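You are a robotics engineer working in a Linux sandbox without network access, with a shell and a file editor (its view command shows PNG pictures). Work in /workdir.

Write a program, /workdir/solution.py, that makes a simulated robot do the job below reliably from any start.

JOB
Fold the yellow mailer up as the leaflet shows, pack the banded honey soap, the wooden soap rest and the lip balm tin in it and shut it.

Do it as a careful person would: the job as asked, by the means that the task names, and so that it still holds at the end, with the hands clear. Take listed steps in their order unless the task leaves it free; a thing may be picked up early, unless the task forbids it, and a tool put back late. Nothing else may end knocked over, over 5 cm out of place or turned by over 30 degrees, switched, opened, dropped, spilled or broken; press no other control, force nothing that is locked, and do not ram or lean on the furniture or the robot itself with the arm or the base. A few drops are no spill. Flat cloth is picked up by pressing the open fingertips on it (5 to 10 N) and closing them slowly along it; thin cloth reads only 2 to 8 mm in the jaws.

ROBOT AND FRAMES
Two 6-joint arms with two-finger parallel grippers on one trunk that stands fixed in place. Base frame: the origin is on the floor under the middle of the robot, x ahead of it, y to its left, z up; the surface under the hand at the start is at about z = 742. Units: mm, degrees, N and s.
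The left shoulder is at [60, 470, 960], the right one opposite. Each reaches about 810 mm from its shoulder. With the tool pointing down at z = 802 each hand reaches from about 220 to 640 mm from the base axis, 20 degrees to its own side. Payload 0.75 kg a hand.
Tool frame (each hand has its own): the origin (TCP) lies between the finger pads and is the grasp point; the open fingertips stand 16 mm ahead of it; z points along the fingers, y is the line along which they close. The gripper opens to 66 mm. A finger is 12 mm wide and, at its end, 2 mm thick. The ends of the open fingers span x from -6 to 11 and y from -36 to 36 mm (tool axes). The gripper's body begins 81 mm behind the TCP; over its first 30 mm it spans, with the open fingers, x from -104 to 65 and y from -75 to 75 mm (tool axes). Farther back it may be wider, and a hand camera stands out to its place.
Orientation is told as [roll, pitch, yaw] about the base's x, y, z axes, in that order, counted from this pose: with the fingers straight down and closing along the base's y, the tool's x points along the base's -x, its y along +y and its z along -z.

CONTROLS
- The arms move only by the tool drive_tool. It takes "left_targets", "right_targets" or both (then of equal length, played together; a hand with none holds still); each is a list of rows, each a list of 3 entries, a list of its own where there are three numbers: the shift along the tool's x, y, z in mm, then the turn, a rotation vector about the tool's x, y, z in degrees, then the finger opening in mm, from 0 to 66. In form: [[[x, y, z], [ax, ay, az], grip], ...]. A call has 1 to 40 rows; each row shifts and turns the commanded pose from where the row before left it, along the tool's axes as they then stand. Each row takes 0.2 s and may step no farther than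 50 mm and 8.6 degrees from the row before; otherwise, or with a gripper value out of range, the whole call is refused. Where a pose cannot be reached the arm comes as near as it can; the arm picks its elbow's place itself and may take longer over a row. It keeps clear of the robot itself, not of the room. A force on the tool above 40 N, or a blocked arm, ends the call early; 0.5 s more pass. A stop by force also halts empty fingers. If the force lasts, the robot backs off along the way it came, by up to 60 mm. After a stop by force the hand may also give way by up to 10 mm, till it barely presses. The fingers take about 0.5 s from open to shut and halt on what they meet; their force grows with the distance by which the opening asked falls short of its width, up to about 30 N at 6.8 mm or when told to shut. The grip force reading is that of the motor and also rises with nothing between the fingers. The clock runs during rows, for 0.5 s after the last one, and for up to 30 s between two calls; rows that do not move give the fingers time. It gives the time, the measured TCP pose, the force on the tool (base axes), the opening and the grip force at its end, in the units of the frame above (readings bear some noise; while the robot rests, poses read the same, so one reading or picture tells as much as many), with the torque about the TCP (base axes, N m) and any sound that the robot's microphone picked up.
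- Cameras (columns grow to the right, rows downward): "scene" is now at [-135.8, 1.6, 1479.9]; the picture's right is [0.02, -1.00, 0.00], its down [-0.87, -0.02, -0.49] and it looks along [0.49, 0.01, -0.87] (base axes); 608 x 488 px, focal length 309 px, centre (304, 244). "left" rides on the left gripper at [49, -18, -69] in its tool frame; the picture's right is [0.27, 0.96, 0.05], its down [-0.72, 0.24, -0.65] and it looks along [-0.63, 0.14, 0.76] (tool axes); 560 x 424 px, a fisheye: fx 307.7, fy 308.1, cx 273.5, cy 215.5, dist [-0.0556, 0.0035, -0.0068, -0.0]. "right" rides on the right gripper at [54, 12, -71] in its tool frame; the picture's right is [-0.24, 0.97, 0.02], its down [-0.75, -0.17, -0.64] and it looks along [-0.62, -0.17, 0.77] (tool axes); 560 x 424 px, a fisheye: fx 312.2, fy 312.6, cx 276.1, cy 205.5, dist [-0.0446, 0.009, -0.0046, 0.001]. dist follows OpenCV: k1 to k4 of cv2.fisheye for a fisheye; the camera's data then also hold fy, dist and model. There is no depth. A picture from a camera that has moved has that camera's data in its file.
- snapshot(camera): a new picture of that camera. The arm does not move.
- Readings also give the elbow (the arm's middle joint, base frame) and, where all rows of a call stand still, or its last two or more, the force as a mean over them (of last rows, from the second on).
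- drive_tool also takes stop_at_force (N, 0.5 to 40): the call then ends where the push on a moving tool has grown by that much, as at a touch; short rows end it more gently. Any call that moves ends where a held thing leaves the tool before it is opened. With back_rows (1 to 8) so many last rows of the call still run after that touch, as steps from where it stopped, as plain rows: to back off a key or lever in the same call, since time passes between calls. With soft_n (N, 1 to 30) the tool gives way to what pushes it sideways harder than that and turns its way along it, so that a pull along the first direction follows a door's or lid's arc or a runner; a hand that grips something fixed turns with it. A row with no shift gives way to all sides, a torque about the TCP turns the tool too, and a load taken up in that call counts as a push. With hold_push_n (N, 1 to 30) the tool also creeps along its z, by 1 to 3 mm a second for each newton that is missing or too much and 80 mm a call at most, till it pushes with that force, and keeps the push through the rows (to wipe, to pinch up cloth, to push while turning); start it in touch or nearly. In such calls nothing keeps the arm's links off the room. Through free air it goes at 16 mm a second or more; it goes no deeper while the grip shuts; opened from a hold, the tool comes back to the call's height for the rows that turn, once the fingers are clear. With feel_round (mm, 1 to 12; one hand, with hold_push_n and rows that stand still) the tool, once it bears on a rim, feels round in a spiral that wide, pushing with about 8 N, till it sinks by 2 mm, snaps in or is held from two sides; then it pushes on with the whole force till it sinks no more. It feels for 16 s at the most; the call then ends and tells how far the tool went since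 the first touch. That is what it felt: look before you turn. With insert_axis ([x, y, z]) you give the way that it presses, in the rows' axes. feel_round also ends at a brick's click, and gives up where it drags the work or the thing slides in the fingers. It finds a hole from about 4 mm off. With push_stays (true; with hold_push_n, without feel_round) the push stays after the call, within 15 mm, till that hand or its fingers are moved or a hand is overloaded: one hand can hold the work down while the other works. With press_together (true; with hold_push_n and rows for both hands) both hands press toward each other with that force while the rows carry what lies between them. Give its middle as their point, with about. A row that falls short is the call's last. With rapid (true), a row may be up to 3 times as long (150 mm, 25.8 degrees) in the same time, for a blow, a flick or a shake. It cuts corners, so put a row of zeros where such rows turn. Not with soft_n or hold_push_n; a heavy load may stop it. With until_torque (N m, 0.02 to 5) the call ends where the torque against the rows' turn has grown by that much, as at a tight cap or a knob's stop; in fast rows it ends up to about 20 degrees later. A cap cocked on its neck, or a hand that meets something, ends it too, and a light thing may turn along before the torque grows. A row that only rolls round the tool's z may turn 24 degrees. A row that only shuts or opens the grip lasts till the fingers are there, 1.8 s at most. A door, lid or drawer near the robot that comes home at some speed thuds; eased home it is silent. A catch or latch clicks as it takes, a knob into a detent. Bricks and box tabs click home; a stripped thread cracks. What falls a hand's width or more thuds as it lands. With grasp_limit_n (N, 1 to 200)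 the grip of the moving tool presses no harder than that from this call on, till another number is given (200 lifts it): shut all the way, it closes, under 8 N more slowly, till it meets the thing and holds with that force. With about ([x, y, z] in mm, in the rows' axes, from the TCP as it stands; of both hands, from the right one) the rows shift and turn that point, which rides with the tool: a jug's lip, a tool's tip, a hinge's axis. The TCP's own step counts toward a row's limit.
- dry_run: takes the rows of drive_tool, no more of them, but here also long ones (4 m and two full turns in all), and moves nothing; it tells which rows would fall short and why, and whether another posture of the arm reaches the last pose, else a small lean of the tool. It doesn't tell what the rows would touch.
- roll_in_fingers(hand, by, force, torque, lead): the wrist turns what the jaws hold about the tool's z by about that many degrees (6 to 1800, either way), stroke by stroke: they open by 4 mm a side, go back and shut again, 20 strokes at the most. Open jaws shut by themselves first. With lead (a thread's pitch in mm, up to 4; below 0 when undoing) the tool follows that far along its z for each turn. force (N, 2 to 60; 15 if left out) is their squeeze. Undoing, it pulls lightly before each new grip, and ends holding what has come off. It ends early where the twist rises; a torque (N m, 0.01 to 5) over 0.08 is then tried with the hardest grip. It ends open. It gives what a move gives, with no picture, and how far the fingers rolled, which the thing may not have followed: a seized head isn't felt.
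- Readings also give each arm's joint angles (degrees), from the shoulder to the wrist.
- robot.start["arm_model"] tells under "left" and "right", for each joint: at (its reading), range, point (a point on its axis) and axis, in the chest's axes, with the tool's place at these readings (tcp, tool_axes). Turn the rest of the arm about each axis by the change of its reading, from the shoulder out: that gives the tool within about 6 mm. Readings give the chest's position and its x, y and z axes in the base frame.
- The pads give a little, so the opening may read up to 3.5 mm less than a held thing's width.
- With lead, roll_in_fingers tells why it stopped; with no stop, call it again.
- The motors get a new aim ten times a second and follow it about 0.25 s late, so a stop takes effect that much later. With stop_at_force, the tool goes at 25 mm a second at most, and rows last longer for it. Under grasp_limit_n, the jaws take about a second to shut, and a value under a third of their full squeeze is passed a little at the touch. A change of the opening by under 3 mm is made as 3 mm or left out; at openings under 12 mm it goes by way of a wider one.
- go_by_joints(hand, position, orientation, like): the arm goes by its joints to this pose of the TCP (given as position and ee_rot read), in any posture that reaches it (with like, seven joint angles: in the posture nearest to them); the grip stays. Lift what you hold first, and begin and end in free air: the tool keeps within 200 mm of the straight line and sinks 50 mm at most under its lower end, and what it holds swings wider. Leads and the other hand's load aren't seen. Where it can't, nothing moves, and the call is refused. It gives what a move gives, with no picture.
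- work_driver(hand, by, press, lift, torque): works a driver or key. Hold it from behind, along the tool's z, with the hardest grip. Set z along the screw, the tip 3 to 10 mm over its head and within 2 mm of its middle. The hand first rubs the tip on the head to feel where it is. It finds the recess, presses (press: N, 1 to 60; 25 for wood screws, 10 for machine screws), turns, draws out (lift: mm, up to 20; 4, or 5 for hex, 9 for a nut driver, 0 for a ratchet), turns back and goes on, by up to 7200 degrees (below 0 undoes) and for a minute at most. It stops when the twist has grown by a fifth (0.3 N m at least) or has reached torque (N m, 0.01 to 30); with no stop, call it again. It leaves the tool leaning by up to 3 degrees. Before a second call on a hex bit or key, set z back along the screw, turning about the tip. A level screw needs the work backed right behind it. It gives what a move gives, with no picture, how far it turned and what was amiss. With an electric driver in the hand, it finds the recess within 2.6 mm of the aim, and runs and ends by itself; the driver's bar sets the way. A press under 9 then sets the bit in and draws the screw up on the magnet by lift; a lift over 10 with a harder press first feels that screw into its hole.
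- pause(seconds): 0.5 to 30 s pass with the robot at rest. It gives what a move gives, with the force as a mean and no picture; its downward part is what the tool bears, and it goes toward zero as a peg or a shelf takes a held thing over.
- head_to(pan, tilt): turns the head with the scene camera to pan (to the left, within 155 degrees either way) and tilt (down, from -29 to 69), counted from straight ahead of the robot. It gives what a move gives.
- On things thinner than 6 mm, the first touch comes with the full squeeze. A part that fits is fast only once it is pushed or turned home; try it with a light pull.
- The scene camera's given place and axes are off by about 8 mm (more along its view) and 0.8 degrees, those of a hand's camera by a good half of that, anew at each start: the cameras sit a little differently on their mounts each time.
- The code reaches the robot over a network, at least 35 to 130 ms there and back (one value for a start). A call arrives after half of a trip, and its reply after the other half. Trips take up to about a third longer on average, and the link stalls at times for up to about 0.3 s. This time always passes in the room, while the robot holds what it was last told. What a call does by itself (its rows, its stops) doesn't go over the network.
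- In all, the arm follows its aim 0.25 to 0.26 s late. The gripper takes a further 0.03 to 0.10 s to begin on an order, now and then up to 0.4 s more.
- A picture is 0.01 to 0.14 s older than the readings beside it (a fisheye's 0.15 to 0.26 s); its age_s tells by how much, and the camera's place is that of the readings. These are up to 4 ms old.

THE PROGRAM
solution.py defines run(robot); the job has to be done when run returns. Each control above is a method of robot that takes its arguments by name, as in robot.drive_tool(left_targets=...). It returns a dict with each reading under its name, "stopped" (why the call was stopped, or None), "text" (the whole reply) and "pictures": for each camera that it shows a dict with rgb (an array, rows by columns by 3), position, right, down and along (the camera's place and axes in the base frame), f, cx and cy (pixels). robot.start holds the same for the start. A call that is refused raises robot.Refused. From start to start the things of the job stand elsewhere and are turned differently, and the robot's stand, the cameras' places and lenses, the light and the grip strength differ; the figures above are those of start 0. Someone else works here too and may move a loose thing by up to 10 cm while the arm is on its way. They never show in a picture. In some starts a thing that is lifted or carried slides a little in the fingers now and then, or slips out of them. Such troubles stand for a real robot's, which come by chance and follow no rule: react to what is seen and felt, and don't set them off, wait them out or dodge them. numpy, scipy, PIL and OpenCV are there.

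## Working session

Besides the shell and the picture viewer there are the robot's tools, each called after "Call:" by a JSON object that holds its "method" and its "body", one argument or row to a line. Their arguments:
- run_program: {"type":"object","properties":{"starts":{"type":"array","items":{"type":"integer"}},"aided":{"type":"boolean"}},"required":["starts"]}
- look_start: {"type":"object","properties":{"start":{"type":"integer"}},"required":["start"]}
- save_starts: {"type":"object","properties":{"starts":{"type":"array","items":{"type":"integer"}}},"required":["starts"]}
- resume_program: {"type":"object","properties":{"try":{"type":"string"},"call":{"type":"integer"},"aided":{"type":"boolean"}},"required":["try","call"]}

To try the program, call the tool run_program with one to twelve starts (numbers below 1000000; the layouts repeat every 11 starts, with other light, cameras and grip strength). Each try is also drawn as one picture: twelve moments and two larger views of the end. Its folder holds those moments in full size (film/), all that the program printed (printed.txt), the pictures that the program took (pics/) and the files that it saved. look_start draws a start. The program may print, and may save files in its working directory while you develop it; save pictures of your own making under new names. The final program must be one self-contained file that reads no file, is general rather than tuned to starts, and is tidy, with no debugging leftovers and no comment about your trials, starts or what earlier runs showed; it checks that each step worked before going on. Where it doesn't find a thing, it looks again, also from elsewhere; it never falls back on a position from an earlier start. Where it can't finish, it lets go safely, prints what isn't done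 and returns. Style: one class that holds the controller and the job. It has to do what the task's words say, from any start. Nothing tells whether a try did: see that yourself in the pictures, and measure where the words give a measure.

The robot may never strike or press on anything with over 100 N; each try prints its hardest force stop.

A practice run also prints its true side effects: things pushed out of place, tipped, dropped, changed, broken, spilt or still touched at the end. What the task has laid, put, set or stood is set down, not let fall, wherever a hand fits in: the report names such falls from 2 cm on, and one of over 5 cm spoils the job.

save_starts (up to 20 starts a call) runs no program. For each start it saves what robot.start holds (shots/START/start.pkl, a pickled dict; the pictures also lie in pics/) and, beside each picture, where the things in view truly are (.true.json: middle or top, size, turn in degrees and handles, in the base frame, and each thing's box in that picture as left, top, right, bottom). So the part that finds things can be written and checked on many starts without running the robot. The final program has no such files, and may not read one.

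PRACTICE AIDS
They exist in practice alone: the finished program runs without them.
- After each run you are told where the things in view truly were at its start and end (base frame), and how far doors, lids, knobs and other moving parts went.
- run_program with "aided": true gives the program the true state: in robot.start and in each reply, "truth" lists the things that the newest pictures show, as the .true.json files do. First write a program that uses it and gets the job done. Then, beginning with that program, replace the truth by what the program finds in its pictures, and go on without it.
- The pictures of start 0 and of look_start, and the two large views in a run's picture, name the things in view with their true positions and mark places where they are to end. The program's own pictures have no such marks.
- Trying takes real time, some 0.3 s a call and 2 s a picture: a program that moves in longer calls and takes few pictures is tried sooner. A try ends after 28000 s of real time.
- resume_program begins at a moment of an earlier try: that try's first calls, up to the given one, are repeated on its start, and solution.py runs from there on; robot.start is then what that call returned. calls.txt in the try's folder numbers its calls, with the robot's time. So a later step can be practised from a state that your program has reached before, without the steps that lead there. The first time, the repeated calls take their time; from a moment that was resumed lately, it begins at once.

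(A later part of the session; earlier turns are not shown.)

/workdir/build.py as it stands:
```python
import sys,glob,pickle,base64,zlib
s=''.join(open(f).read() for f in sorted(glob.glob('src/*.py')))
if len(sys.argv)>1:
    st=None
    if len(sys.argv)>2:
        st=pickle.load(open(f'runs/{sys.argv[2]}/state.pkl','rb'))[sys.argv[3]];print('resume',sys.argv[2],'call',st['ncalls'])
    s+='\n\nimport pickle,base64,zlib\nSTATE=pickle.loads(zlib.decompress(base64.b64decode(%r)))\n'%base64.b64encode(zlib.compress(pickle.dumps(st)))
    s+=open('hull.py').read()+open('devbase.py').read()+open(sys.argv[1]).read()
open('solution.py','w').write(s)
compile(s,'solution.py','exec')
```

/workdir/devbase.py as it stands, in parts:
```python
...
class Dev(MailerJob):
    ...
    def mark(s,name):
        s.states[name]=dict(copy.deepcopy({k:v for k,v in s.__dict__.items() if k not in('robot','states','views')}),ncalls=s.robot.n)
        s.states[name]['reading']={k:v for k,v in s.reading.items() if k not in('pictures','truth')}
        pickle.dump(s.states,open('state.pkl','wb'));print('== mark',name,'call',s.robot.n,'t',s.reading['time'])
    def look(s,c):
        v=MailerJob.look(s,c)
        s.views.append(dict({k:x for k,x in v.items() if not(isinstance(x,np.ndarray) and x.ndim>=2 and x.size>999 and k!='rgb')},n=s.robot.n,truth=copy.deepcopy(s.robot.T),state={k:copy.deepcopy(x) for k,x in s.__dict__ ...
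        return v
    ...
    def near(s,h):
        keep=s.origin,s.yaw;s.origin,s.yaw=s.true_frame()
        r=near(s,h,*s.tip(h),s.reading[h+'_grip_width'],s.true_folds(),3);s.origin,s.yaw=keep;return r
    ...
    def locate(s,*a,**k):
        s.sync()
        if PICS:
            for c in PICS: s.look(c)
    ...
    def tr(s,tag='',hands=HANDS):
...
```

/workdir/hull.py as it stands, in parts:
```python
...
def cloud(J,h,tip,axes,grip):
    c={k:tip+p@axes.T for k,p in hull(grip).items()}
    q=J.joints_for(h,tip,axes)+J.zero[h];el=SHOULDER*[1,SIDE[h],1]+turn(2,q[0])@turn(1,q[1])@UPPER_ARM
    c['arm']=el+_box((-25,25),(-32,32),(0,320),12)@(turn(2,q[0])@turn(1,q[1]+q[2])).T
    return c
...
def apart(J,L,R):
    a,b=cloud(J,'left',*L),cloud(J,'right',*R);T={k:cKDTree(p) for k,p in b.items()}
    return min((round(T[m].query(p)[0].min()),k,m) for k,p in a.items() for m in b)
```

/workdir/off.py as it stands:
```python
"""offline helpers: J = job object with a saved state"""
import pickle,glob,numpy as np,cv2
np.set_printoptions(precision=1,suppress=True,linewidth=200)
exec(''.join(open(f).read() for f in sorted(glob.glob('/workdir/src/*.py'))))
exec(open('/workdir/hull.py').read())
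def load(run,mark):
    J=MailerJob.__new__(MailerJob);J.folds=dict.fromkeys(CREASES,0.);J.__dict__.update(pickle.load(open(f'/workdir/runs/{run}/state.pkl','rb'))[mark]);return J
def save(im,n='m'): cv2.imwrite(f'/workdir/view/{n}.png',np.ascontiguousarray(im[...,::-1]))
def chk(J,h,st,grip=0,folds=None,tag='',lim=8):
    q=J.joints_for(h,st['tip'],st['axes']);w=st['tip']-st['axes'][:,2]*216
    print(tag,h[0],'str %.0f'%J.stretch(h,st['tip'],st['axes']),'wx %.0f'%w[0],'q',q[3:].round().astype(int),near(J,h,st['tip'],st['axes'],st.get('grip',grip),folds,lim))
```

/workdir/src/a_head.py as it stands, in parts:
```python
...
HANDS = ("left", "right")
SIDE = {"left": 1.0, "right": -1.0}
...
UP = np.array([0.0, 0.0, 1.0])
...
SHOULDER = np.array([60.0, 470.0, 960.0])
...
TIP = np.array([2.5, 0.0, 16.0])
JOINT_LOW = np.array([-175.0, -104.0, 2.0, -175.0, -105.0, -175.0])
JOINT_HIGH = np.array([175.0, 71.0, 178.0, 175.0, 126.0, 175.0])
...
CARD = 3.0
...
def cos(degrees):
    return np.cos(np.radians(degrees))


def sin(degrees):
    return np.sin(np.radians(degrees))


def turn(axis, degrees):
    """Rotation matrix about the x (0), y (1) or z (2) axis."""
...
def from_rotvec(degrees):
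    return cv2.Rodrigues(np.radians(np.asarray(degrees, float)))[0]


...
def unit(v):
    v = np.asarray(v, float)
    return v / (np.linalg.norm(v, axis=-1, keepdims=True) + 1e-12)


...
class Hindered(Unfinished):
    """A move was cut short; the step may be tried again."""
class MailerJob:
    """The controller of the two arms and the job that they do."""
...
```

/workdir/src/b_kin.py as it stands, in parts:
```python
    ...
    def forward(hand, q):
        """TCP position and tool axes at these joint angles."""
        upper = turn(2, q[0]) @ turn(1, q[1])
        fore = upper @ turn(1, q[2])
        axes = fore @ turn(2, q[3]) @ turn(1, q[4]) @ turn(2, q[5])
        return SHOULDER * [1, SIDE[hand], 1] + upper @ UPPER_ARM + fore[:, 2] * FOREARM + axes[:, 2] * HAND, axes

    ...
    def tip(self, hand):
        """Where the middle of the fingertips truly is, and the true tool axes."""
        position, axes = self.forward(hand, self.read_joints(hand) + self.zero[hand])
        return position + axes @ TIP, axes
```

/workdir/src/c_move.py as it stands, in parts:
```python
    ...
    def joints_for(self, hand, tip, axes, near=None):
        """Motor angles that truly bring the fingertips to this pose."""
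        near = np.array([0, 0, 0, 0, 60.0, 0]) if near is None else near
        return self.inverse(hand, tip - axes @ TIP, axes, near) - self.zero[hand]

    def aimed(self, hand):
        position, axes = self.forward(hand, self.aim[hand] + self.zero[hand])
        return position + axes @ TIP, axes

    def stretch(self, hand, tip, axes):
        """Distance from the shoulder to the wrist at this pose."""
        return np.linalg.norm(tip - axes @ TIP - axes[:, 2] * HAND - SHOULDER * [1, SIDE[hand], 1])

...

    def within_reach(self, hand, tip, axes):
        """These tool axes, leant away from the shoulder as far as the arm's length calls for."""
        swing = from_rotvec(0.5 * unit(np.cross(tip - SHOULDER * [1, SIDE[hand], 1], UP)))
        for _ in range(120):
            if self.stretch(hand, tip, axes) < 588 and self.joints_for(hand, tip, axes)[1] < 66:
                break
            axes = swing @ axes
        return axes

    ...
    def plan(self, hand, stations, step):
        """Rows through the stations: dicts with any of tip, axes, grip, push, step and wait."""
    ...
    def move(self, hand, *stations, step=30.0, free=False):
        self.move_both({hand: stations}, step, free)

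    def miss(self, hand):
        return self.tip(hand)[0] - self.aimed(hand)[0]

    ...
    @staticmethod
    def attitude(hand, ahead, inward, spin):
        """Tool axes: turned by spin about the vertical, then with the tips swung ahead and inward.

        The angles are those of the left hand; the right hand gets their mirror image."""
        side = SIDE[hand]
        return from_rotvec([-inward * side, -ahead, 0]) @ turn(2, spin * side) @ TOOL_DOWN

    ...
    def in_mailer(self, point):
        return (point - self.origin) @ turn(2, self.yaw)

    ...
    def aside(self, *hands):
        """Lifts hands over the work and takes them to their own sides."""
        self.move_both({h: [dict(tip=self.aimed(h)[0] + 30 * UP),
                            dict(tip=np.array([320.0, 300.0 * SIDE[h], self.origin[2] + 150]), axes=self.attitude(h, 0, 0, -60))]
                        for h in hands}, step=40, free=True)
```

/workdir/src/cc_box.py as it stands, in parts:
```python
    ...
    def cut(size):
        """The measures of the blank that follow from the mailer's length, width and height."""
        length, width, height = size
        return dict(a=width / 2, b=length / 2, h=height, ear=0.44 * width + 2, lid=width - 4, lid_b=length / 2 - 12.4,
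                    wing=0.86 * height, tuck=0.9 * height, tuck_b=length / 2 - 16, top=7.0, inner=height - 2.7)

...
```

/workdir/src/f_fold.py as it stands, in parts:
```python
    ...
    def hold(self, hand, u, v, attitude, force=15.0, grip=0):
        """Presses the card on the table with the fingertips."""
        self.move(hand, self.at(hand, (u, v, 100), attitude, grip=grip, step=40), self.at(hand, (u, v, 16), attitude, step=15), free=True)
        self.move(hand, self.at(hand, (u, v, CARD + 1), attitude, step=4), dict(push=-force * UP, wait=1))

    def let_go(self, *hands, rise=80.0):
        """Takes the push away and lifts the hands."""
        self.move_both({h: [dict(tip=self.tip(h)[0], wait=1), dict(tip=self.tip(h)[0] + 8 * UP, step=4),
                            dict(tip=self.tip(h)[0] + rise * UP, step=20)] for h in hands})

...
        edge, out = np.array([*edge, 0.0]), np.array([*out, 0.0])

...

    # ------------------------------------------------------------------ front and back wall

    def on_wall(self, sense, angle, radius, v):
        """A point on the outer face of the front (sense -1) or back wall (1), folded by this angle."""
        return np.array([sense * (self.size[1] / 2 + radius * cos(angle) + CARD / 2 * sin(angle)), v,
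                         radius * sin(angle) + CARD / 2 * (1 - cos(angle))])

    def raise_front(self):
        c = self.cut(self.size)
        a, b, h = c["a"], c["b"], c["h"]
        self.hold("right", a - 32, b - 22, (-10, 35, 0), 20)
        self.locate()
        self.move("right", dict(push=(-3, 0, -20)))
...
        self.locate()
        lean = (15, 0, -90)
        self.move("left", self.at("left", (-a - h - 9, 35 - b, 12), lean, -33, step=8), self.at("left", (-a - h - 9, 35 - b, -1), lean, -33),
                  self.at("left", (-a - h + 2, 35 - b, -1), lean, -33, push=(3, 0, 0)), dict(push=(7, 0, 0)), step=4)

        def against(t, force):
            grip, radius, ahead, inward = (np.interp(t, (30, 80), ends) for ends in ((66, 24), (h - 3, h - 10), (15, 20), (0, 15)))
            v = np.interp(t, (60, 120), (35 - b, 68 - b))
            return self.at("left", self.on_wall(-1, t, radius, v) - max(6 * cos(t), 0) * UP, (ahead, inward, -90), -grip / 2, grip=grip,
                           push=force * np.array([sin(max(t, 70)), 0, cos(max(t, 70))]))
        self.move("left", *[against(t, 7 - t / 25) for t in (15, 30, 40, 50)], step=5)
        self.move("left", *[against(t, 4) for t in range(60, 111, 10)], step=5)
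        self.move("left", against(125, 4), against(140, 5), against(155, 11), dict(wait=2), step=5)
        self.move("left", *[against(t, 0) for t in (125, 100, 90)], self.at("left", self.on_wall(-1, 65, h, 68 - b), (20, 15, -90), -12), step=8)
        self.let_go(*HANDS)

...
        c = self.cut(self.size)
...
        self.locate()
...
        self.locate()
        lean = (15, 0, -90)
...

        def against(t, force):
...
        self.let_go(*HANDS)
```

Call:
{"method": "resume_program", "body": {
  "try": "022_start0",
  "call": 44,
  "aided": true
}}

```text
start 0: the program ran to its end; ended at 378 s after 147 calls; force stops 0; side effects: gift is still touched; picture: runs/027_start0/film.png
truly, at the start (base frame, mm): yellow mailer middle [333.0, -40.0, 744.0], turned -99.0 degrees; banded honey soap middle [450.0, 317.0, 753.0], turned 56.0 degrees; yellow mailer inside top [337.0, -41.0, 745.0], turned -99.0 degrees; wooden soap rest middle [491.0, -316.0, 751.0], turned 89.0 degrees; lip balm tin middle [370.0, -297.0, 752.0], turned -73.0 degrees; yellow mailer left outer wall middle [355.0, 95.0, 744.0], turned to -0.0 degrees (shut 90.0, open 0.0); yellow mailer left wall top middle [360.0, 128.0, 744.0], turned to 0.0 degrees (shut 90.0, open 0.0); yellow mailer left front ear middle [268.0, 99.0, 744.0], turned to -0.0 degrees (shut 90.0, open 0.0); yellow mailer left inner wall middle [365.0, 161.0, 744.0], turned to 0.0 degrees (shut 90.0, open 0.0); yellow mailer left back ear middle [438.0, 72.0, 744.0], turned to 0.0 degrees (shut 90.0, open 0.0); yellow mailer front wall middle [246.0, -26.0, 744.0], turned to 0.0 degrees (shut 90.0, open 0.0); yellow mailer back wall middle [419.0, -55.0, 744.0], turned to -0.0 degrees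 (shut 90.0, open 0.0); yellow mailer right inner wall middle [300.0, -242.0, 744.0], turned to 0.0 degrees (shut 90.0, open 0.0); yellow mailer right wall top middle [305.0, -209.0, 744.0], turned to 0.0 degrees (shut 90.0, open 0.0); yellow mailer right outer wall middle [311.0, -175.0, 744.0], turned to 0.0 degrees (shut 90.0, open 0.0); yellow mailer left lid wing middle [523.0, 47.0, 744.0], turned to 0.0 degrees (shut 90.0, open 0.0)
truly, at the end (base frame, mm): yellow mailer middle [392.0, 4.0, 744.0], turned -93.0 degrees; banded honey soap middle [450.0, 317.0, 753.0], turned 56.0 degrees; yellow mailer inside top [396.0, 4.0, 745.0], turned -93.0 degrees; wooden soap rest middle [491.0, -316.0, 751.0], turned 89.0 degrees; lip balm tin middle [370.0, -297.0, 752.0], turned -73.0 degrees; yellow mailer front wall middle [305.0, 8.0, 744.0], turned to -0.0 degrees (shut 90.0, open 0.0); yellow mailer back wall middle [480.0, 0.0, 744.0], turned to 0.0 degrees (shut 90.0, open 0.0); yellow mailer right front ear middle [300.0, -119.0, 744.0], turned to 0.0 degrees (shut 90.0, open 0.0); yellow mailer right outer wall middle [386.0, -132.0, 744.0], turned to 0.1 degrees (shut 90.0, open 0.0); yellow mailer right back ear middle [472.0, -127.0, 744.0], turned to 0.1 degrees (shut 90.0, open 0.0); yellow mailer right wall top middle [384.0, -166.0, 744.0], turned to 0.1 degrees (shut 90.0, open 0.0); yellow mailer lid middle [566.0, -3.0, 744.0], turned to -0.0 degrees (shut 90.0, open 0.0); yellow mailer right inner wall middle [383.0, -200.0, 744.0], turned to -0.0 degrees (shut 90.0, open 0.0); yellow mailer left front ear middle [312.0, 136.0, 744.0], turned to 0.1 degrees (shut 90.0, open 0.0); yellow mailer left outer wall middle [398.0, 141.0, 744.0], turned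 to 0.2 degrees (shut 90.0, open 0.0); yellow mailer right lid wing middle [561.0, -121.0, 744.0], turned to 0.0 degrees (shut 90.0, open 0.0)
truly, parts that move: yellow mailer left outer wall turns from 90 (shut) to 0 (open) degrees: -0 at the start, -0 to 0.2 on the way, 0.2 at the end; yellow mailer left wall top turns from 90 (shut) to 0 (open) degrees: 0 at the start, 0 to 0.1 on the way, 0.1 at the end; yellow mailer left front ear turns from 90 (shut) to 0 (open) degrees: -0 at the start, -0 to 0.1 on the way, 0.1 at the end; yellow mailer left inner wall turns from 90 (shut) to 0 (open) degrees: 0 at the start, 0 to 0 on the way, -0 at the end; yellow mailer left back ear turns from 90 (shut) to 0 (open) degrees: 0 at the start, 0 to 0 on the way, 0 at the end; yellow mailer front wall turns from 90 (shut) to 0 (open) degrees: 0 at the start, 0 to 11.1 on the way, -0 at the end; yellow mailer back wall turns from 90 (shut) to 0 (open) degrees: -0 at the start, -0 to -0 on the way, 0 at the end; yellow mailer right inner wall turns from 90 (shut) to 0 (open) degrees: 0 at the start, 0 to 0 on the way, -0 at the end
```

```bash
cd /workdir && ./p 400
```

```text
## /workdir/runs/027_start0
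lean 2 press 1 F4s2:u1.6 z-0.9>8 m1 | F4s6:u1.5 z-0.9>7 m1 | F6s2:u1.4 z-0.7>8 m1 | F6s6:u1.6 z-1.0>8 m1 | F8s2:u1.5 z-0.8>8 m1 | F8s6:u1.5 z-1.0>8 m1 | F11s2:u1.8 z-0.8>8 m1 | F11s6:u1.6 z-0.8>10 m2
lean 2 press 7 F4s2:u-2.6 z-0.9>1 m19 | F4s6:u-1.9 z-1.2>1 m19 | F6s2:u1.7 z-0.9>0 m23 | F6s6:u-1.9 z-1.1>9 m2 | F8s2:u2.6 z-0.8>9 m2 | F8s6:u2.5 z-1.0>10 m2 | F11s2:u2.8 z-0.8>11 m2 | F11s6:u2.3 z-0.9>11 m2
lean 10 press 1 F4s2:u2.3 z-1.0>1 m17 | F4s6:u2.2 z-0.8>8 m1 | F6s2:u2.3 z-0.8>7 m1 | F6s6:u2.5 z-0.7>8 m1 | F8s2:u2.4 z-0.8>9 m1 | F8s6:u2.4 z-0.5>8 m1 | F11s2:u2.7 z-0.7>8 m2 | F11s6:u2.5 z-0.4>8 m2
lean 10 press 7 F4s2:u-4.9 z-0.8>1 m14 | F4s6:u-7.6 z-0.7>8 m2 | F6s2:u-2.5 z-0.7>8 m1 | F6s6:u-6.9 z-0.7>9 m1 | F8s2:u-1.4 z-0.8>9 m2 | F8s6:u2.3 z-0.8>8 m2 | F11s2:u2.5 z-0.7>9 m2 | F11s6:u2.6 z-0.5>9 m2
lean 18 press 1 F4s2:u1.8 z-0.6>0 m19 | F4s6:u1.6 z-0.6>7 m1 | F6s2:u1.8 z-0.5>9 m1 | F6s6:u1.5 z-0.0>0 m26 | F8s2:u1.9 z-0.3>8 m1 | F8s6:u1.9 z-0.6>8 m1 | F11s2:u1.8 z-0.1>8 m1 | F11s6:u2.1 z-0.3>8 m1
lean 18 press 7 F4s2:u-5.2 z-0.3>1 m17 | F4s6:u-6.8 z-0.5>1 m17 | F6s2:u1.3 z-0.5>11 m2 | F6s6:u-8.9 z-0.5>9 m2 | F8s2:u2.3 z-0.3>-0 m29 | F8s6:u2.4 z-0.4>0 m20 | F11s2:u2.7 z-0.3>10 m2 | F11s6:u2.8 z-0.2>11 m3
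. 
```

```bash
cd /workdir
python3 - <<'E'
s=open('src/f_fold.py').read()
i=s.index('    def lift_edge');j=s.index('    # ------------------------------------------------------------------ front and back wall')
s=s[:i]+'''    def lift_edge(self, hand, edge, out, attitude, jaw, force, radius, angle):
        """Lifts an edge of the flat blank with the pad of one finger, pressed against it, so far that it stays up."""
        edge, out = np.array([*edge, 0.0]), np.array([*out, 0.0])

        def at(away, up, **more):
            return self.at(hand, edge + away * out + up * UP, attitude, jaw, **more)
        self.move(hand, at(8, 90, grip=66, step=40), at(8, 12, step=15), free=True)
        self.move(hand, at(8, -1, step=4), at(-1, -1, push=-2 * out, step=3), dict(push=-0.7 * force * out), dict(push=-force * out))
        self.move(hand, at(-1, 3, push=-force * out, step=2),
                  *[at(radius * (cos(t) - 1), radius * sin(t), push=force * (UP / 4 - cos(1.5 * t) * out))
                    for t in angle * np.array([1 / 3, 2 / 3, 1])], step=6)
        self.move(hand, at(10, radius * sin(angle), step=8))

'''+s[j:]
i=s.index('        self.lift_edge("left", (-a - h, 35 - b)');j=s.index('        self.locate()\n        lean = (15')
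s=s[:i]+'        self.lift_edge("left", (-a - h, 35 - b), (-1, 0), (4, 0, -90), -33, 8, h, 34)\n'+s[j:]
s=s.replace("dict(push=(-4, 0, -20))","dict(push=(-3, 0, -20))")
i=s.index('    def raise_back')
s=s[:i]+'''    def crease_back(self):
        """Breaks the back wall's crease by tilting the base up while that wall is held flat."""
        c = self.cut(self.size)
        a, b, h, v = c["a"], c["b"], c["h"], -40
        radius = 2 * a + h
        self.hold("right", a + 0.65 * h, b - 35, (-15, 35, 0), 18)
        self.locate()
        self.lift_edge("left", (-a - h, v), (-1, 0), (4, 0, -90), -33, 5, radius, 30)
        self.locate()
        lean = (15, 0, -90)
        self.move("left", self.at("left", (-a - h - 9, v, 12), lean, -33, step=12), self.at("left", (-a - h - 9, v, 0), lean, -33),
                  self.at("left", (-a - h + 4, v, 0), lean, -33, push=(3, 0, 0)), step=4)

        def against(t, force):
            return self.at("left", (a - radius * cos(t) + 3, v + 0.8 * t, radius * sin(t) - 14), (15, t / 6, -90), -33, push=(force, 0, 0))
        self.move("left", *[against(t, 3) for t in (10, 20, 30, 45)], step=8)
        self.move("left", *[against(t, 2) for t in (60, 75, 85)], step=8)
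        self.move("left", *[against(t, 0) for t in (70, 55, 40, 25)], step=12)
        self.let_go(*HANDS)
'''
open('src/f_fold.py','w').write(s)
E
cat > e2.py <<'E'

def experiment(J):
    J.crease_back();J.aside(*HANDS);J.tr('aside');J.locate();J.look('scene');J.mark('creased')
    J.raise_front();J.aside(*HANDS);J.locate();J.look('scene');J.tr('end');J.mark('front')
E
python3 build.py e2.py 022_start0 survey
```

```text
resume 022_start0 call 44
```

Call:
{"method": "resume_program", "body": {
  "try": "022_start0",
  "call": 44,
  "aided": true
}}

```text
start 0: the program ran to its end; ended at 180 s after 28 calls; force stops 0; side effects: none; picture: runs/028_start0/film.png
truly, at the start (base frame, mm): yellow mailer middle [333.0, -40.0, 744.0], turned -99.0 degrees; banded honey soap middle [450.0, 317.0, 753.0], turned 56.0 degrees; yellow mailer inside top [337.0, -41.0, 745.0], turned -99.0 degrees; wooden soap rest middle [491.0, -316.0, 751.0], turned 89.0 degrees; lip balm tin middle [370.0, -297.0, 752.0], turned -73.0 degrees; yellow mailer left outer wall middle [355.0, 95.0, 744.0], turned to -0.0 degrees (shut 90.0, open 0.0); yellow mailer left wall top middle [360.0, 128.0, 744.0], turned to 0.0 degrees (shut 90.0, open 0.0); yellow mailer left front ear middle [268.0, 99.0, 744.0], turned to -0.0 degrees (shut 90.0, open 0.0); yellow mailer left inner wall middle [365.0, 161.0, 744.0], turned to 0.0 degrees (shut 90.0, open 0.0); yellow mailer left back ear middle [438.0, 72.0, 744.0], turned to 0.0 degrees (shut 90.0, open 0.0); yellow mailer front wall middle [246.0, -26.0, 744.0], turned to 0.0 degrees (shut 90.0, open 0.0); yellow mailer back wall middle [419.0, -55.0, 744.0], turned to -0.0 degrees (shut 90.0, open 0.0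); yellow mailer right inner wall middle [300.0, -242.0, 744.0], turned to 0.0 degrees (shut 90.0, open 0.0); yellow mailer right wall top middle [305.0, -209.0, 744.0], turned to 0.0 degrees (shut 90.0, open 0.0); yellow mailer right outer wall middle [311.0, -175.0, 744.0], turned to 0.0 degrees (shut 90.0, open 0.0); yellow mailer left lid wing middle [523.0, 47.0, 744.0], turned to 0.0 degrees (shut 90.0, open 0.0)
truly, at the end (base frame, mm): yellow mailer middle [387.0, 0.0, 744.0], turned -91.0 degrees; banded honey soap middle [450.0, 317.0, 753.0], turned 56.0 degrees; yellow mailer inside top [391.0, 0.0, 745.0], turned -91.0 degrees; wooden soap rest middle [491.0, -316.0, 751.0], turned 89.0 degrees; lip balm tin middle [370.0, -297.0, 752.0], turned -73.0 degrees; yellow mailer left inner wall middle [389.0, 204.0, 744.0], turned to -0.0 degrees (shut 90.0, open 0.0); yellow mailer right inner wall middle [385.0, -204.0, 744.0], turned to -0.0 degrees (shut 90.0, open 0.0); yellow mailer left front ear middle [318.0, 127.0, 771.0], turned to -14.4 degrees (shut 90.0, open 0.0); yellow mailer left wall top middle [388.0, 170.0, 744.0], turned to 0.0 degrees (shut 90.0, open 0.0); yellow mailer right wall top middle [385.0, -171.0, 744.0], turned to 0.1 degrees (shut 90.0, open 0.0); yellow mailer right front ear middle [316.0, -126.0, 771.0], turned to -14.4 degrees (shut 90.0, open 0.0); yellow mailer left outer wall middle [388.0, 137.0, 744.0], turned to 0.0 degrees (shut 90.0, open 0.0); yellow mailer right outer wall middle [385.0, -137.0, 744.0], turned to 0.0 degrees (shut 90.0, open 0.0); yellow mailer right back ear middle [468.0, -129.0, 757.0], turned to 0.4 degrees (shut 90.0, open 0.0); yellow mailer left back ear middle [471.0, 127.0, 757.0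], turned to 0.0 degrees (shut 90.0, open 0.0); surface cleaner bottle middle [467.0, 537.0, 855.0], turned 35.0 degrees
truly, parts that move: yellow mailer left outer wall turns from 90 (shut) to 0 (open) degrees: -0 at the start, -0 to 1.1 on the way, 0 at the end; yellow mailer left wall top turns from 90 (shut) to 0 (open) degrees: 0 at the start, 0 to 0.1 on the way, 0 at the end; yellow mailer left front ear turns from 90 (shut) to 0 (open) degrees: -0 at the start, -30.8 to -0 on the way, -14.4 at the end; yellow mailer left inner wall turns from 90 (shut) to 0 (open) degrees: 0 at the start, 0 to 0 on the way, -0 at the end; yellow mailer left back ear turns from 90 (shut) to 0 (open) degrees: 0 at the start, 0 to 0 on the way, 0 at the end; yellow mailer front wall turns from 90 (shut) to 0 (open) degrees: 0 at the start, 0 to 148.3 on the way, 76.8 at the end; yellow mailer back wall turns from 90 (shut) to 0 (open) degrees: -0 at the start, -0 to 82.2 on the way, 26.2 at the end; yellow mailer right inner wall turns from 90 (shut) to 0 (open) degrees: 0 at the start, 0 to 0 on the way, -0 at the end
```

```bash
cd /workdir && ./p
```

```text
## /workdir/runs/028_start0
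46 hold: R[97 -69 5] m[0 1 1] F[-4 -4 30] g0 <fp-0/bw 1,fm-0/bw 0> 
48 lift_edge: L[-83 -40 1] m[1 0 0] F[-6 1 0] g66 <fp-0/base 1,fm3/fw -1> 
49 lift_edge: L[-48 -34 90] m[14 6 0] F[1 -1 -1] g66 <> 
50 lift_edge: L[-97 -40 86] m[-2 0 -4] F[3 -4 -1] g66 <> 
51 ease_back: L[-84 -38 8] m[-2 2 -1] F[-7 8 4] g66 <fm3/fw -1> 
52 ease_back: L[-37 -8 118] m[-5 -5 -1] F[-3 -1 -2] g66 <> box[17 5 37] y-3 t40 bw=39 fw=5
53 ease_back: L[75 27 168] m[-1 -2 -1] F[-3 2 1] g66 <> box[53 3 56] y-3 t82 bw=82
54 ease_back: L[-71 -20 67] m[-4 0 -2] F[-5 8 2] g66 <> box[-1 -6 22] y3 t22 bw=22 fw=1 row=3
56 aside: L[-85 290 152] m[-3 -3 2] F[3 -1 0] g66 <> R[-56 -307 152] m[0 0 2] F[2 1 -1] g0 <> box[0 -6 24] y3 t25 bw=24
== mark creased call 57 t 141.8
59 hold: R[25 -82 5] m[0 1 1] F[-5 -3 28] g0 <fp0/base 1,fm-0/base 0> box[-5 0 0] y0 t0 row=1
60 ise_front: R[30 -82 5] m[0 1 1] F[-1 -3 29] g0 <fp0/base 1,fm0/base 0> 
62 lift_edge: L[-82 -71 1] m[2 0 0] F[-10 2 1] g66 <fp0/base 1,fm3/fw -1> 
63 lift_edge: L[-79 -68 21] m[-4 2 -16] F[-4 -3 -6] g66 <fm3/fw -1> box[2 1 0] y-1 t0 fw=19
64 lift_edge: L[-94 -73 37] m[1 -2 0] F[-1 0 -2] g66 <> box[2 1 0] y-1 t0 fw=3
65 ise_front: L[-82 -70 8] m[2 0 0] F[-8 2 3] g66 <fm6/fw -1> 
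66 ise_front: L[-77 -72 40] m[-7 -2 -6] F[-6 -3 -2] g50 <fm6/fw -1> box[2 0 0] y1 t0 fw=37
67 ise_front: L[-39 -49 52] m[-9 -7 -2] F[-3 -6 -1] g25 <fm-0/fw -1> box[4 1 0] y-1 t0 fw=95
68 ise_front: L[-6 -41 29] m[-6 -4 0] F[-10 5 19] g24 <fm-0/fw -1> box[4 1 0] y-1 t0 fw=148 lfe=-31 rfe=-31
69 ise_front: L[-71 -36 58] m[2 1 -3] F[1 -3 -1] g24 <> box[4 1 0] y-1 t0 fw=77 lfe=-14 rfe=-14
72 end: L[-77 296 151] m[0 -2 1] F[2 -2 -2] g24 <> R[-63 -302 151] m[-1 0 1] F[3 2 0] g0 <> bw=26
== mark front call 72 t 180.0
. 
```

```bash
cd /workdir && python3 - <<'E'
s=open('src/c_move.py').read()
s=s.replace('''    def attitude(hand, ahead, inward, spin):
        """Tool axes: turned by spin about the vertical, then with the tips swung ahead and inward.
''','''    def attitude(hand, ahead, inward, spin, back=0.0):
        """Tool axes: turned by spin about the vertical, the tips swung ahead and inward, then all tilted back.
''').replace("        return from_rotvec([-inward * side, -ahead, 0]) @","        return turn(1, back) @ from_rotvec([-inward * side, -ahead, 0]) @")
open('src/c_move.py','w').write(s)
s=open('src/f_fold.py').read()
i=s.index('    def lift_edge');j=s.index('    # ------------------------------------------------------------------ front and back wall')
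s=s[:i]+'''    def lift_edge(self, hand, edge, out, force, radius, angle):
        """Lifts an edge of the flat blank round its crease, with the pad of one finger pressed against it."""
        edge, out = np.array([*edge, 0.0]), np.array([*out, 0.0])
        inward = -turn(2, self.yaw) @ (out * [1, SIDE[hand], 1])
        for lean, depth in ((7, 1), (11, 0), (5, 2), (13, 2), (8, 3), (6, 0)):
            attitude, jaw = ((lean, 0, -90), -33) if out[0] else ((0, lean, -180), -33)

            def at(away, up, **more):
                return self.at(hand, edge + away * out + up * UP, attitude, jaw, **more)
            self.move(hand, at(8, 80, grip=66, step=40), at(8, 12, step=15), free=True)
            self.move(hand, at(8, -depth, step=4), at(-2, -depth, push=-2 * out, step=3), dict(push=-0.7 * force * out),
                      dict(push=-force * out))
            self.move(hand, at(-2, 3, push=-force * out, step=2),
                      *[at(radius * (cos(t) - 1) - 2, radius * sin(t), push=200 / radius * cos(t) * UP - max(force * cos(t), 4) * out)
                        for t in np.linspace(0, angle, 6)[1:]], step=6)
            if self.miss(hand) @ inward < 6:
                return
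            self.move(hand, dict(tip=self.tip(hand)[0] + 15 * UP), at(15, radius * sin(angle) + 15), step=12)
        raise Hindered("an edge of the blank could not be lifted")

'''+s[j:]
i=s.index('        self.lift_edge("left", (-a - h, 35 - b)');j=s.index('        self.locate()\n        lean = (15')
s=s[:i]+'''        self.lift_edge("left", (-a - h, 35 - b), (-1, 0), 8, h, 40)
        self.move("left", self.at("left", (-a - h - 12, 35 - b, 40), (10, 0, -90), -33), step=8)
'''+s[j:]
s=s.replace("b - 22, (-10, 35, 0), 20)","b - 22, (-5, 35, 0), 20)").replace("against(155, 11)","against(160, 13)")
i=s.index('    def crease_back')
s=s[:i]+'''    def crease_back(self):
        """Breaks the back wall's crease by tilting the base up while that wall is held flat."""
        c = self.cut(self.size)
        a, b, h, v = c["a"], c["b"], c["h"], -25
        radius = 2 * a + h
        self.hold("right", a + 0.65 * h, b - 25, (-15, 35, 0), 18)
        self.locate()
        self.lift_edge("left", (-a - h, v), (-1, 0), 5, radius, 40)

        def against(t, force, off=0.0, down=14.0):
            return self.at("left", (a - radius * cos(t) + 3 - off, v + 0.8 * max(t - 30, 0), radius * sin(t) - down), (15, t / 6, -90), -33,
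                           push=(force, 0, 0))
        self.move("left", against(40, 0, 55, 0), against(7, 0, 16), step=15)
        self.move("left", *[against(t, 3) for t in (10, 20, 30, 45, 60, 75, 90)], step=8)
        self.move("left", against(80, 0, 0, 8), against(65, 0, 0, 0), against(55, 0, 30, -5), against(55, 0, 60, -10), step=10)
        self.let_go("right")
        self.aside("left")

    def raise_back(self):
        c = self.cut(self.size)
        a, b, h = c["a"], c["b"], c["h"]
        lean, radius = (22, 30, -90), 2 * a - 15
        self.move("right", *[self.at("right", (a - radius * cos(t), -30, radius * sin(t) + CARD), lean, grip=0, step=step)
                             for t, step in ((70, 30), (55, 12), (40, 8), (25, 8), (8, 8))], free=True)
        self.move("right", self.at("right", (15 - a, -30, CARD + 1), lean, step=4), dict(push=-18 * UP, wait=1))
        self.locate()
        start = self.folds["back wall"] - 9

        def against(t, force, out=0.0):
            radius, inward = np.interp(t, (50, 90, 115), (118, 90, h - 12)), np.interp(t, (50, 120), (55, 35))
            back = np.interp(t, (35, 100), (45, 15))
            return self.at("left", self.on_wall(1, t, radius, b - 30 + out), (0, inward, -90, back), grip=0,
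                           push=force * np.array([-sin(t), 0, cos(t)]))
        entry = against(start, 0, 85)
        self.move("left", dict(entry, tip=entry["tip"] + 70 * UP), entry, free=True)
        self.move("left", against(start, 0), step=10)
        self.move("left", *[against(t, 1.5) for t in (50, 65, 80, 90)], step=8)
        self.move("left", *[against(t, 4) for t in (100, 110, 120)], step=6)
        self.move("left", *[against(t, 7) for t in (130, 140)], step=5)
        self.move("left", against(160, 15), dict(wait=2), step=5)
        self.move("left", *[against(t, 0) for t in (135, 115)], self.at("left", (a + 30, b - 20, 60), (0, 50, -90, 35)),
                  self.at("left", (a + 35, b + 70, 70), (0, 50, -90, 35)), step=8)
        self.let_go("right")
'''
open('src/f_fold.py','w').write(s)
E
cat > e2.py <<'E'

def experiment(J):
    J.crease_back();J.look('scene');J.tr('aside');J.mark('creased')
    J.raise_back();J.aside(*HANDS);J.look('scene');J.locate();J.tr('aside');J.mark('back')
    J.raise_front();J.aside(*HANDS);J.look('scene');J.locate();J.tr('end');J.mark('front')
E
python3 build.py e2.py 022_start0 survey
```

```text
resume 022_start0 call 44
```

Call:
{"method": "resume_program", "body": {
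  "try": "022_start0",
  "call": 44,
  "aided": true
}}

```text
start 0: the program ran to its end; ended at 189 s after 23 calls; force stops 0; side effects: gift is still touched; picture: runs/029_start0/film.png
truly, at the start (base frame, mm): yellow mailer middle [333.0, -40.0, 744.0], turned -99.0 degrees; banded honey soap middle [450.0, 317.0, 753.0], turned 56.0 degrees; yellow mailer inside top [337.0, -41.0, 745.0], turned -99.0 degrees; wooden soap rest middle [491.0, -316.0, 751.0], turned 89.0 degrees; lip balm tin middle [370.0, -297.0, 752.0], turned -73.0 degrees; yellow mailer left outer wall middle [355.0, 95.0, 744.0], turned to -0.0 degrees (shut 90.0, open 0.0); yellow mailer left wall top middle [360.0, 128.0, 744.0], turned to 0.0 degrees (shut 90.0, open 0.0); yellow mailer left front ear middle [268.0, 99.0, 744.0], turned to -0.0 degrees (shut 90.0, open 0.0); yellow mailer left inner wall middle [365.0, 161.0, 744.0], turned to 0.0 degrees (shut 90.0, open 0.0); yellow mailer left back ear middle [438.0, 72.0, 744.0], turned to 0.0 degrees (shut 90.0, open 0.0); yellow mailer front wall middle [246.0, -26.0, 744.0], turned to 0.0 degrees (shut 90.0, open 0.0); yellow mailer back wall middle [419.0, -55.0, 744.0], turned to -0.0 degrees (shut 90.0, open 0.0); yellow mailer right inner wall middle [300.0, -242.0, 744.0], turned to 0.0 degrees (shut 90.0, open 0.0); yellow mailer right wall top middle [305.0, -209.0, 744.0], turned to 0.0 degrees (shut 90.0, open 0.0); yellow mailer right outer wall middle [311.0, -175.0, 744.0], turned to 0.0 degrees (shut 90.0, open 0.0); yellow mailer left lid wing middle [523.0, 47.0, 744.0], turned to 0.0 degrees (shut 90.0, open 0.0)
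truly, at the end (base frame, mm): yellow mailer middle [384.0, 7.0, 744.0], turned -93.0 degrees; banded honey soap middle [450.0, 317.0, 753.0], turned 56.0 degrees; yellow mailer inside top [388.0, 7.0, 745.0], turned -93.0 degrees; wooden soap rest middle [491.0, -316.0, 751.0], turned 89.0 degrees; lip balm tin middle [370.0, -297.0, 752.0], turned -73.0 degrees; yellow mailer left lid wing middle [542.0, 115.0, 814.0], turned to 0.0 degrees (shut 90.0, open 0.0); yellow mailer front wall middle [297.0, 12.0, 745.0], turned to 1.2 degrees (shut 90.0, open 0.0); yellow mailer left back ear middle [472.0, 130.0, 761.0], turned to -1.0 degrees (shut 90.0, open 0.0); yellow mailer left front ear middle [306.0, 140.0, 745.0], turned to 0.0 degrees (shut 90.0, open 0.0); yellow mailer left outer wall middle [392.0, 144.0, 744.0], turned to 0.0 degrees (shut 90.0, open 0.0); yellow mailer back wall middle [466.0, 2.0, 762.0], turned to 36.7 degrees (shut 90.0, open 0.0); yellow mailer right front ear middle [291.0, -115.0, 745.0], turned to 0.0 degrees (shut 90.0, open 0.0); yellow mailer lid middle [534.0, -2.0, 814.0], turned to 0.4 degrees (shut 90.0, open 0.0); yellow mailer left wall top middle [394.0, 178.0, 744.0], turned to -0.2 degrees (shut 90.0, open 0.0); yellow mailer right outer wall middle [376.0, -129.0, 744.0], turned to 0.6 degrees (shut 90.0, open 0.0); yellow mailer left inner wall middle [396.0, 211.0, 744.0], turned to 0.2 degrees (shut 90.0, open 0.0)
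truly, parts that move: yellow mailer left outer wall turns from 90 (shut) to 0 (open) degrees: -0 at the start, -0 to 0.5 on the way, 0 at the end; yellow mailer left wall top turns from 90 (shut) to 0 (open) degrees: 0 at the start, -0.2 to 0.1 on the way, -0.2 at the end; yellow mailer left front ear turns from 90 (shut) to 0 (open) degrees: -0 at the start, -0 to -0 on the way, 0 at the end; yellow mailer left inner wall turns from 90 (shut) to 0 (open) degrees: 0 at the start, 0 to 0.2 on the way, 0.2 at the end; yellow mailer left back ear turns from 90 (shut) to 0 (open) degrees: 0 at the start, -1 to 0 on the way, -1 at the end; yellow mailer front wall turns from 90 (shut) to 0 (open) degrees: 0 at the start, 0 to 4.5 on the way, 1.2 at the end; yellow mailer back wall turns from 90 (shut) to 0 (open) degrees: -0 at the start, -0 to 90.9 on the way, 36.7 at the end; yellow mailer right inner wall turns from 90 (shut) to 0 (open) degrees: 0 at the start, 0 to 0 on the way, -0 at the end
```

```bash
cd /workdir && ./p
```

```text
## /workdir/runs/029_start0
46 hold: R[98 -78 5] m[2 2 1] F[-1 -1 23] g0 <fp-0/bw 1,fm0/bw 1> 
48 lift_edge: L[-84 -24 3] m[0 1 0] F[-9 5 2] g66 <fm3/fw -1> 
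49 lift_edge: L[-27 -17 119] m[15 8 2] F[-2 4 -1] g66 <> box[-1 0 4] y0 t4 bw=4
50 lift_edge: L[-100 -26 128] m[0 -1 -4] F[2 -4 -1] g66 <> box[-1 0 4] y0 t4 
52 lift_edge: L[-81 -23 6] m[3 2 0] F[-6 4 1] g66 <fm6/fw -1> box[-1 0 4] y0 t5 
53 lift_edge: L[-33 -19 120] m[10 6 1] F[-2 3 -3] g66 <> box[15 1 40] y-1 t43 bw=43 fw=4
54 lift_edge: L[-101 -25 133] m[0 0 -1] F[2 -5 -1] g66 <> box[0 0 10] y-1 t10 bw=10 fw=1
56 lift_edge: L[-84 -26 2] m[-1 -1 1] F[-8 6 1] g66 <fp0/base 1,fm6/fw -1> box[-1 0 1] y-1 t1 bw=1
57 lift_edge: L[-39 -25 116] m[4 0 1] F[-4 2 -1] g66 <> box[14 1 38] y-1 t41 bw=41 fw=4
58 ease_back: L[-99 -26 14] m[-1 -2 -1] F[-1 3 0] g66 <> box[0 1 9] y-1 t9 bw=9 fw=1
59 ease_back: L[93 24 169] m[1 0 -1] F[-5 2 0] g66 <rail90/tf -1,fp63/lid 2,fp81/tf -1> box[57 0 57] y-1 t91 bw=91 fw=4
60 ease_back: L[-70 -7 160] m[-2 -2 -2] F[3 -3 -1] g66 <> box[12 2 37] y-1 t40 bw=39 fw=1
63 aside: L[-85 288 151] m[-3 -4 1] F[2 -1 -1] g66 <> R[96 -78 80] m[-2 0 -5] F[0 0 -2] g0 <> box[11 0 36] y-1 t39 
== mark creased call 63 t 164.7
65 aise_back: R[-41 30 6] m[1 0 2] F[-3 -8 36] g0 <fp0/base -1,fm-0/base -0> box[-2 3 0] y-1 t0 bw=37
 !! 67 drive_tool ['left hand out of reach, approached as far as the arm can: row 30 (row 30: joint 4 at its end (1 is at the shoulder); short by 3.0 mm and 4.0 degrees)']
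67 HINDERED raise_back: L[162 151 83] m[0 0 0] F[-8 4 14] g0 <rail/table -4,rail90/lbe -1,rail111/lwt 1,rail122/liw -1,fp-0/llw 3,fm0/llw 2> R[-39 26 6] m[1 0 2] F[-1 -1 24] g0 <fp0/base -1,fm0/base -0> 
 apart (74, 'd405', 'd405')
EXC Hindered('a hand was stopped on its way') [('move_both', 'try: MailerJob.move_both(s,st,step,free)'), ('move_both', 'self.send({hand: self.plan(hand, path, step) for h'), ('send', 'r=MailerJob.send(s,plans);s.last=list(plans)'), ('send', 'raise Hindered("a
. 
```

```bash
cd /workdir && cat >> off.py <<'E'
import sys
class Dry(MailerJob):
    """plays steps with perfect tracking and reports environment / joint / hand-hand trouble"""
    def __init__(s,X=380,Y=0,size=(212,114,61),z=735,yaw=0,folds={},show=False):
        st=pickle.load(open('/workdir/shots/0/start.pkl','rb'));MailerJob.__init__(s,type('R',(),dict(start=st)))
        s.origin=np.array([X,Y,z],float);s.size=np.array(size,float);s.yaw=yaw;s.touches=[0];s.folds.update(folds);s.show=show
        for h in HANDS: s.aim[h]=s.command[h]=s.joints_for(h,np.array([320,300*SIDE[h],z+150.]),s.attitude(h,0,0,-60))
        s.aims={h:[] for h in HANDS};print('##',X,Y,size)
    def read_joints(s,h): return s.aim[h] if hasattr(s,'aims') else MailerJob.read_joints(s,h)
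    def motor_aim(s,h): s.aims[h].append(s.aim[h]);return MailerJob.motor_aim(s,h)
    def locate(s,*a,**k): pass
    def settle(s,*a,**k): pass
    def move_both(s,st,step=30.,free=False):
        f=sys._getframe(1)
        while f.f_code.co_name=='move': f=f.f_back
        s.aims={h:[s.aim[h]] for h in HANDS};P={h:s.plan(h,p,step) for h,p in st.items()};w={}
        def low(k,v,lim):
            if v<lim: w[k]=min(w.get(k,1e9),round(v))
        n=max(map(len,P.values()))
        for k in range(n):
            S={}
            for h in HANDS:
                A=s.aims[h];q=A[min(k+1,len(A)-1)];g=P[h][min(k,len(P[h])-1)][1] if h in P else s.grip[h]
                p,R=s.forward(h,q);S[h]=(p+R@TIP,R,g)
                if h not in P: continue
                m=np.minimum(q-JOINT_LOW,JOINT_HIGH-q);low(f'{h[0]} q{m.argmin()+1}lim',m.min(),3);low(h[0]+' jump',-np.abs(q-A[min(k,len(A)-1)]).max(),-22)
                b=S[h][0]-110*R[:,2]
                if b[2]<900: low(h[0]+' keepout',b[0],245)
                for nm,C in cloud(s,h,*S[h]).items():
                    if nm[0]!='f': low(f'{h[0]} {nm}/table',C[:,2].min()-s.origin[2],24)
                    low(f'{h[0]} {nm}/plat',np.hypot(np.maximum(C[:,0]-170,0),np.maximum(np.abs(C[:,2]-815)-20,0)).min(),12)
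            if k%2==0 or k==n-1: d=apart(s,S['left'],S['right']);low(f'hands {d[1]}/{d[2]}',d[0],14)
        for h in P: s.grip[h]=P[h][-1][1]
        if w or s.show: print(f.f_code.co_name,f.f_lineno-f.f_code.co_firstlineno,n,w,*[(s.in_mailer(s.aimed(h)[0]).round(),s.aim[h].round(),near(s,h,*s.aimed(h),s.grip[h])) for h in P if s.show])
CASES=[(380,0,(212,114,61)),(380,100,(186,113,54)),(390,100,(210,99,58))]
E
python3 - <<'E'
s=open('/workdir/src/f_fold.py').read()
i=s.index('    def lift_edge');j=s.index('    # ------------------------------------------------------------------ front and back wall')
s=s[:i]+'''    def lift_edge(self, hand, edge, out, force, radius, angle):
        """Lifts an edge of the flat blank with the pad of one finger pressed against it, so far that it stays off the table."""
        edge, out = np.array([*edge, 0.0]), np.array([*out, 0.0])

        def at(away, up, **more):
            return self.at(hand, edge + away * out + up * UP, (6, 0, -90) if out[0] else (0, 6, -180), -33, **more)
        self.move(hand, at(8, 80, grip=66, step=40), at(8, 12, step=15), free=True)
        self.move(hand, at(8, -1, step=4), at(-2, -1, push=-2 * out, step=3), dict(push=-0.7 * force * out), dict(push=-force * out))
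        self.move(hand, at(-2, 3, push=-force * out, step=2),
                  *[at(radius * (cos(t) - 1) - 2, radius * sin(t), push=200 / radius * cos(t) * UP - force * cos(t) * out)
                    for t in np.linspace(0, angle, 5)[1:]], step=6)
        self.move(hand, at(12, radius * sin(angle) + 5, step=8))

'''+s[j:]
s=s.replace('''8, h, 40)
        self.move("left", self.at("left", (-a - h - 12, 35 - b, 40), (10, 0, -90), -33), step=8)
''','8, h, 34)\n').replace("5, radius, 40)","5, radius, 25)").replace("against(40, 0, 55, 0), against(7, 0, 16), step=15)","against(7, 0, 16), against(4.5, 0, 16), step=12)")
s=s.replace("for t in (10, 20, 30, 45, 60, 75, 90)], step=8)","for t in (4.5, 4.5, 10, 20, 30, 45, 60, 75, 90)], step=8)").replace("against(t, 3) for","against(t, 4) for")
open('/workdir/src/f_fold.py','w').write(s)
E
cat > t.py <<'E'
from off import *
for c in CASES:
    D=Dry(*c,show=c==CASES[0]);D.show=False;D.crease_back();D.folds['back wall']=37;D.show=c==CASES[0];D.raise_back();D.show=False;D.aside(*HANDS);D.raise_front()
E
python3 t.py | cut -c1-330
```

```text
## 380 0 (212, 114, 61)
crease_back 12 7 {'l rail/plat': 8}
raise_back 4 34 {} (array([-41.,  30.,  17.]), array([ 63.,  41.,  96., -45.,   8.,  16.]), '')
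raise_back 6 6 {} (array([-42.,  30.,   4.]), array([ 63.,  43.,  96., -54.,   7.,  25.]), 'fp-0/base -1,fm-0/base -1')
raise_back 16 30 {'l cam/table': 15} (array([162., 161.,  56.]), array([-11.,  66.,  60., -77.,  82., 113.]), '')
raise_back 17 57 {'l cam/table': -37, 'l jump': -148, 'l rail/table': -51, 'l motor/table': -142, 'l arm/table': -152, 'l q2lim': -42, 'l d405/table': -73} (array([ 48., 125., 102.]), array([ -23.,   99.,   11.,   74., -124.,   49.]), 'rail/table -19,motor/table -30,d405/table -46,cam100/llw -1,arm/table -17')
raise_back 18 57 {'l q5lim': -28, 'l jump': -94, 'l d405/table': -74, 'l motor/table': -120, 'l arm/table': -132, 'l rail/table': -27, 'l q2lim': -40, 'l cam/table': 9, 'hands d405/d405': 1} (array([59., 76., 91.]), array([-30.,  43.,  81., -55.,  61.,  83.]), '')
raise_back 19 11 {} (array([34., 76., 45.]), array([-34.,  43.,  85., -48.,  53.,  82.]), '')
raise_back 20 4 {} (array([20., 76., 34.]), array([-35.,  43.,  89., -50.,  50.,  84.]), '')
raise_back 21 7 {} (array([11., 76., 20.]), array([-36.,  44.,  90., -52.,  48.,  87.]), '')
raise_back 22 25 {} (array([ 92., 176.,  70.]), array([-15.,  51.,  76., -58.,  79.,  85.]), '')
let_go 2 8 {} (array([-42.,  30.,  84.]), array([ 63.,  33.,  96., -22.,  15.,  -7.]), '')
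raise_front 9 11 {'l rail/plat': 11}
## 380 100 (186, 113, 54)
hold 3 5 {'r rail/table': 11}
let_go 2 8 {'r rail/table': 11}
raise_back 4 32 {'hands d405/d405': 13}
raise_back 17 9 {'l cam/table': 19}
lift_edge 8 10 {'hands rail/rail': 13}
## 390 100 (210, 99, 58)
hold 3 6 {'r rail/table': 13}
let_go 2 8 {'r rail/table': 13}
raise_back 17 9 {'l cam/table': 21}
lift_edge 7 10 {'hands rail/rail': 11}
lift_edge 8 10 {'hands rail/rail': 3}
lift_edge 11 4 {'hands rail/rail': 9}
```

```bash
cd /workdir && python3 - <<'E'
s=open('src/c_move.py').read()
i=s.index('    def within_reach');j=s.index('    def motor_aim')
s=s[:i]+'''    def within_reach(self, hand, tip, axes):
        """These tool axes, with the wrist leant toward the arm as far as the arm's length calls for."""
        away = unit(tip - SHOULDER * [1, SIDE[hand], 1] - 250 * UP)
        while axes[:, 2] @ away < 0.99 and (self.stretch(hand, tip, axes) > 588 or self.joints_for(hand, tip, axes)[1] > 66):
            axes = from_rotvec(0.4 * unit(np.cross(axes[:, 2], away))) @ axes
        return axes

'''+s[j:]
open('src/c_move.py','w').write(s)
s=open('src/f_fold.py').read()
s=s.replace("(22, 30, -90), 2","(22, 18, -90), 2").replace("b - 25, (-15, 35, 0), 18)","b - 25, (-15, 30, 0), 18)").replace("(a - radius * cos(t), -30,","(a - radius * cos(t), -15,").replace("(15 - a, -30,","(15 - a, -15,")
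s=s.replace('''            radius, inward = np.interp(t, (50, 90, 115), (118, 90, h - 12)), np.interp(t, (50, 120), (55, 35))
            back = np.interp(t, (35, 100), (45, 15))
            return self.at("left", self.on_wall(1, t, radius, b - 30 + out), (0, inward, -90, back), grip=0,''','''            radius, inward = np.interp(t, (60, 90, 115), (h + 55, h + 30, h - 12)), np.interp(t, (60, 120), (62, 40))
            back, v = np.interp(t, (35, 100), (25, 18)), np.interp(t, (35, 80), (b + 8, b - 30))
            return self.at("left", self.on_wall(1, t, radius, v + out), (0, inward, -90, back), grip=0,''').replace("against(start, 0, 85)","against(start, 0, 55)").replace('self.folds["back wall"] - 9','self.folds["back wall"] - 10')
s=s.replace("(15, t / 6, -90)","(min(10 + t / 5, 15), t / 6, -90)").replace("lean = (15, 0, -90)","lean = (11, 0, -90)").replace("(15, 20), (0, 15))","(12, 20), (0, 15))").replace("35 - b","45 - b")
open('src/f_fold.py','w').write(s)
E
sed -i 's/D.show=c==CASES\[0\];//' t.py; python3 t.py | cut -c1-330; python3 build.py e2.py 022_start0 survey
```

```text
## 380 0 (212, 114, 61)
## 380 100 (186, 113, 54)
raise_back 4 33 {'hands d405/d405': 5}
lift_edge 8 10 {'hands rail/rail': 13}
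## 390 100 (210, 99, 58)
raise_back 4 30 {'hands d405/d405': 7}
lift_edge 7 10 {'hands rail/rail': 12}
lift_edge 8 9 {'hands rail/rail': 3}
lift_edge 11 4 {'hands rail/rail': 9}
resume 022_start0 call 44
```

```bash
cd /workdir && sed -i 's/45 - b/54 - b/g; s/b - 22, (-5, 35, 0), 20)/b - 22, (-7, 38, 0), 20)/' src/f_fold.py && sed -i 's/np.array(\[320.0, 300.0 \* SIDE\[h\], self.origin\[2\] + 150\])/np.array([320.0, 300 * SIDE[h] + 0.8 * self.origin[1], self.origin[2] + 150])/' src/c_move.py && sed -i 's/np.array(\[320,300\*SIDE\[h\],z+150.\])/np.array([320,300*SIDE[h]+.8*Y,z+150.])/' off.py && python3 t.py | cut -c1-330; python3 build.py e2.py 022_start0 survey
```

```text
## 380 0 (212, 114, 61)
## 380 100 (186, 113, 54)
## 390 100 (210, 99, 58)
lift_edge 8 9 {'hands rail/rail': 8}
resume 022_start0 call 44
```

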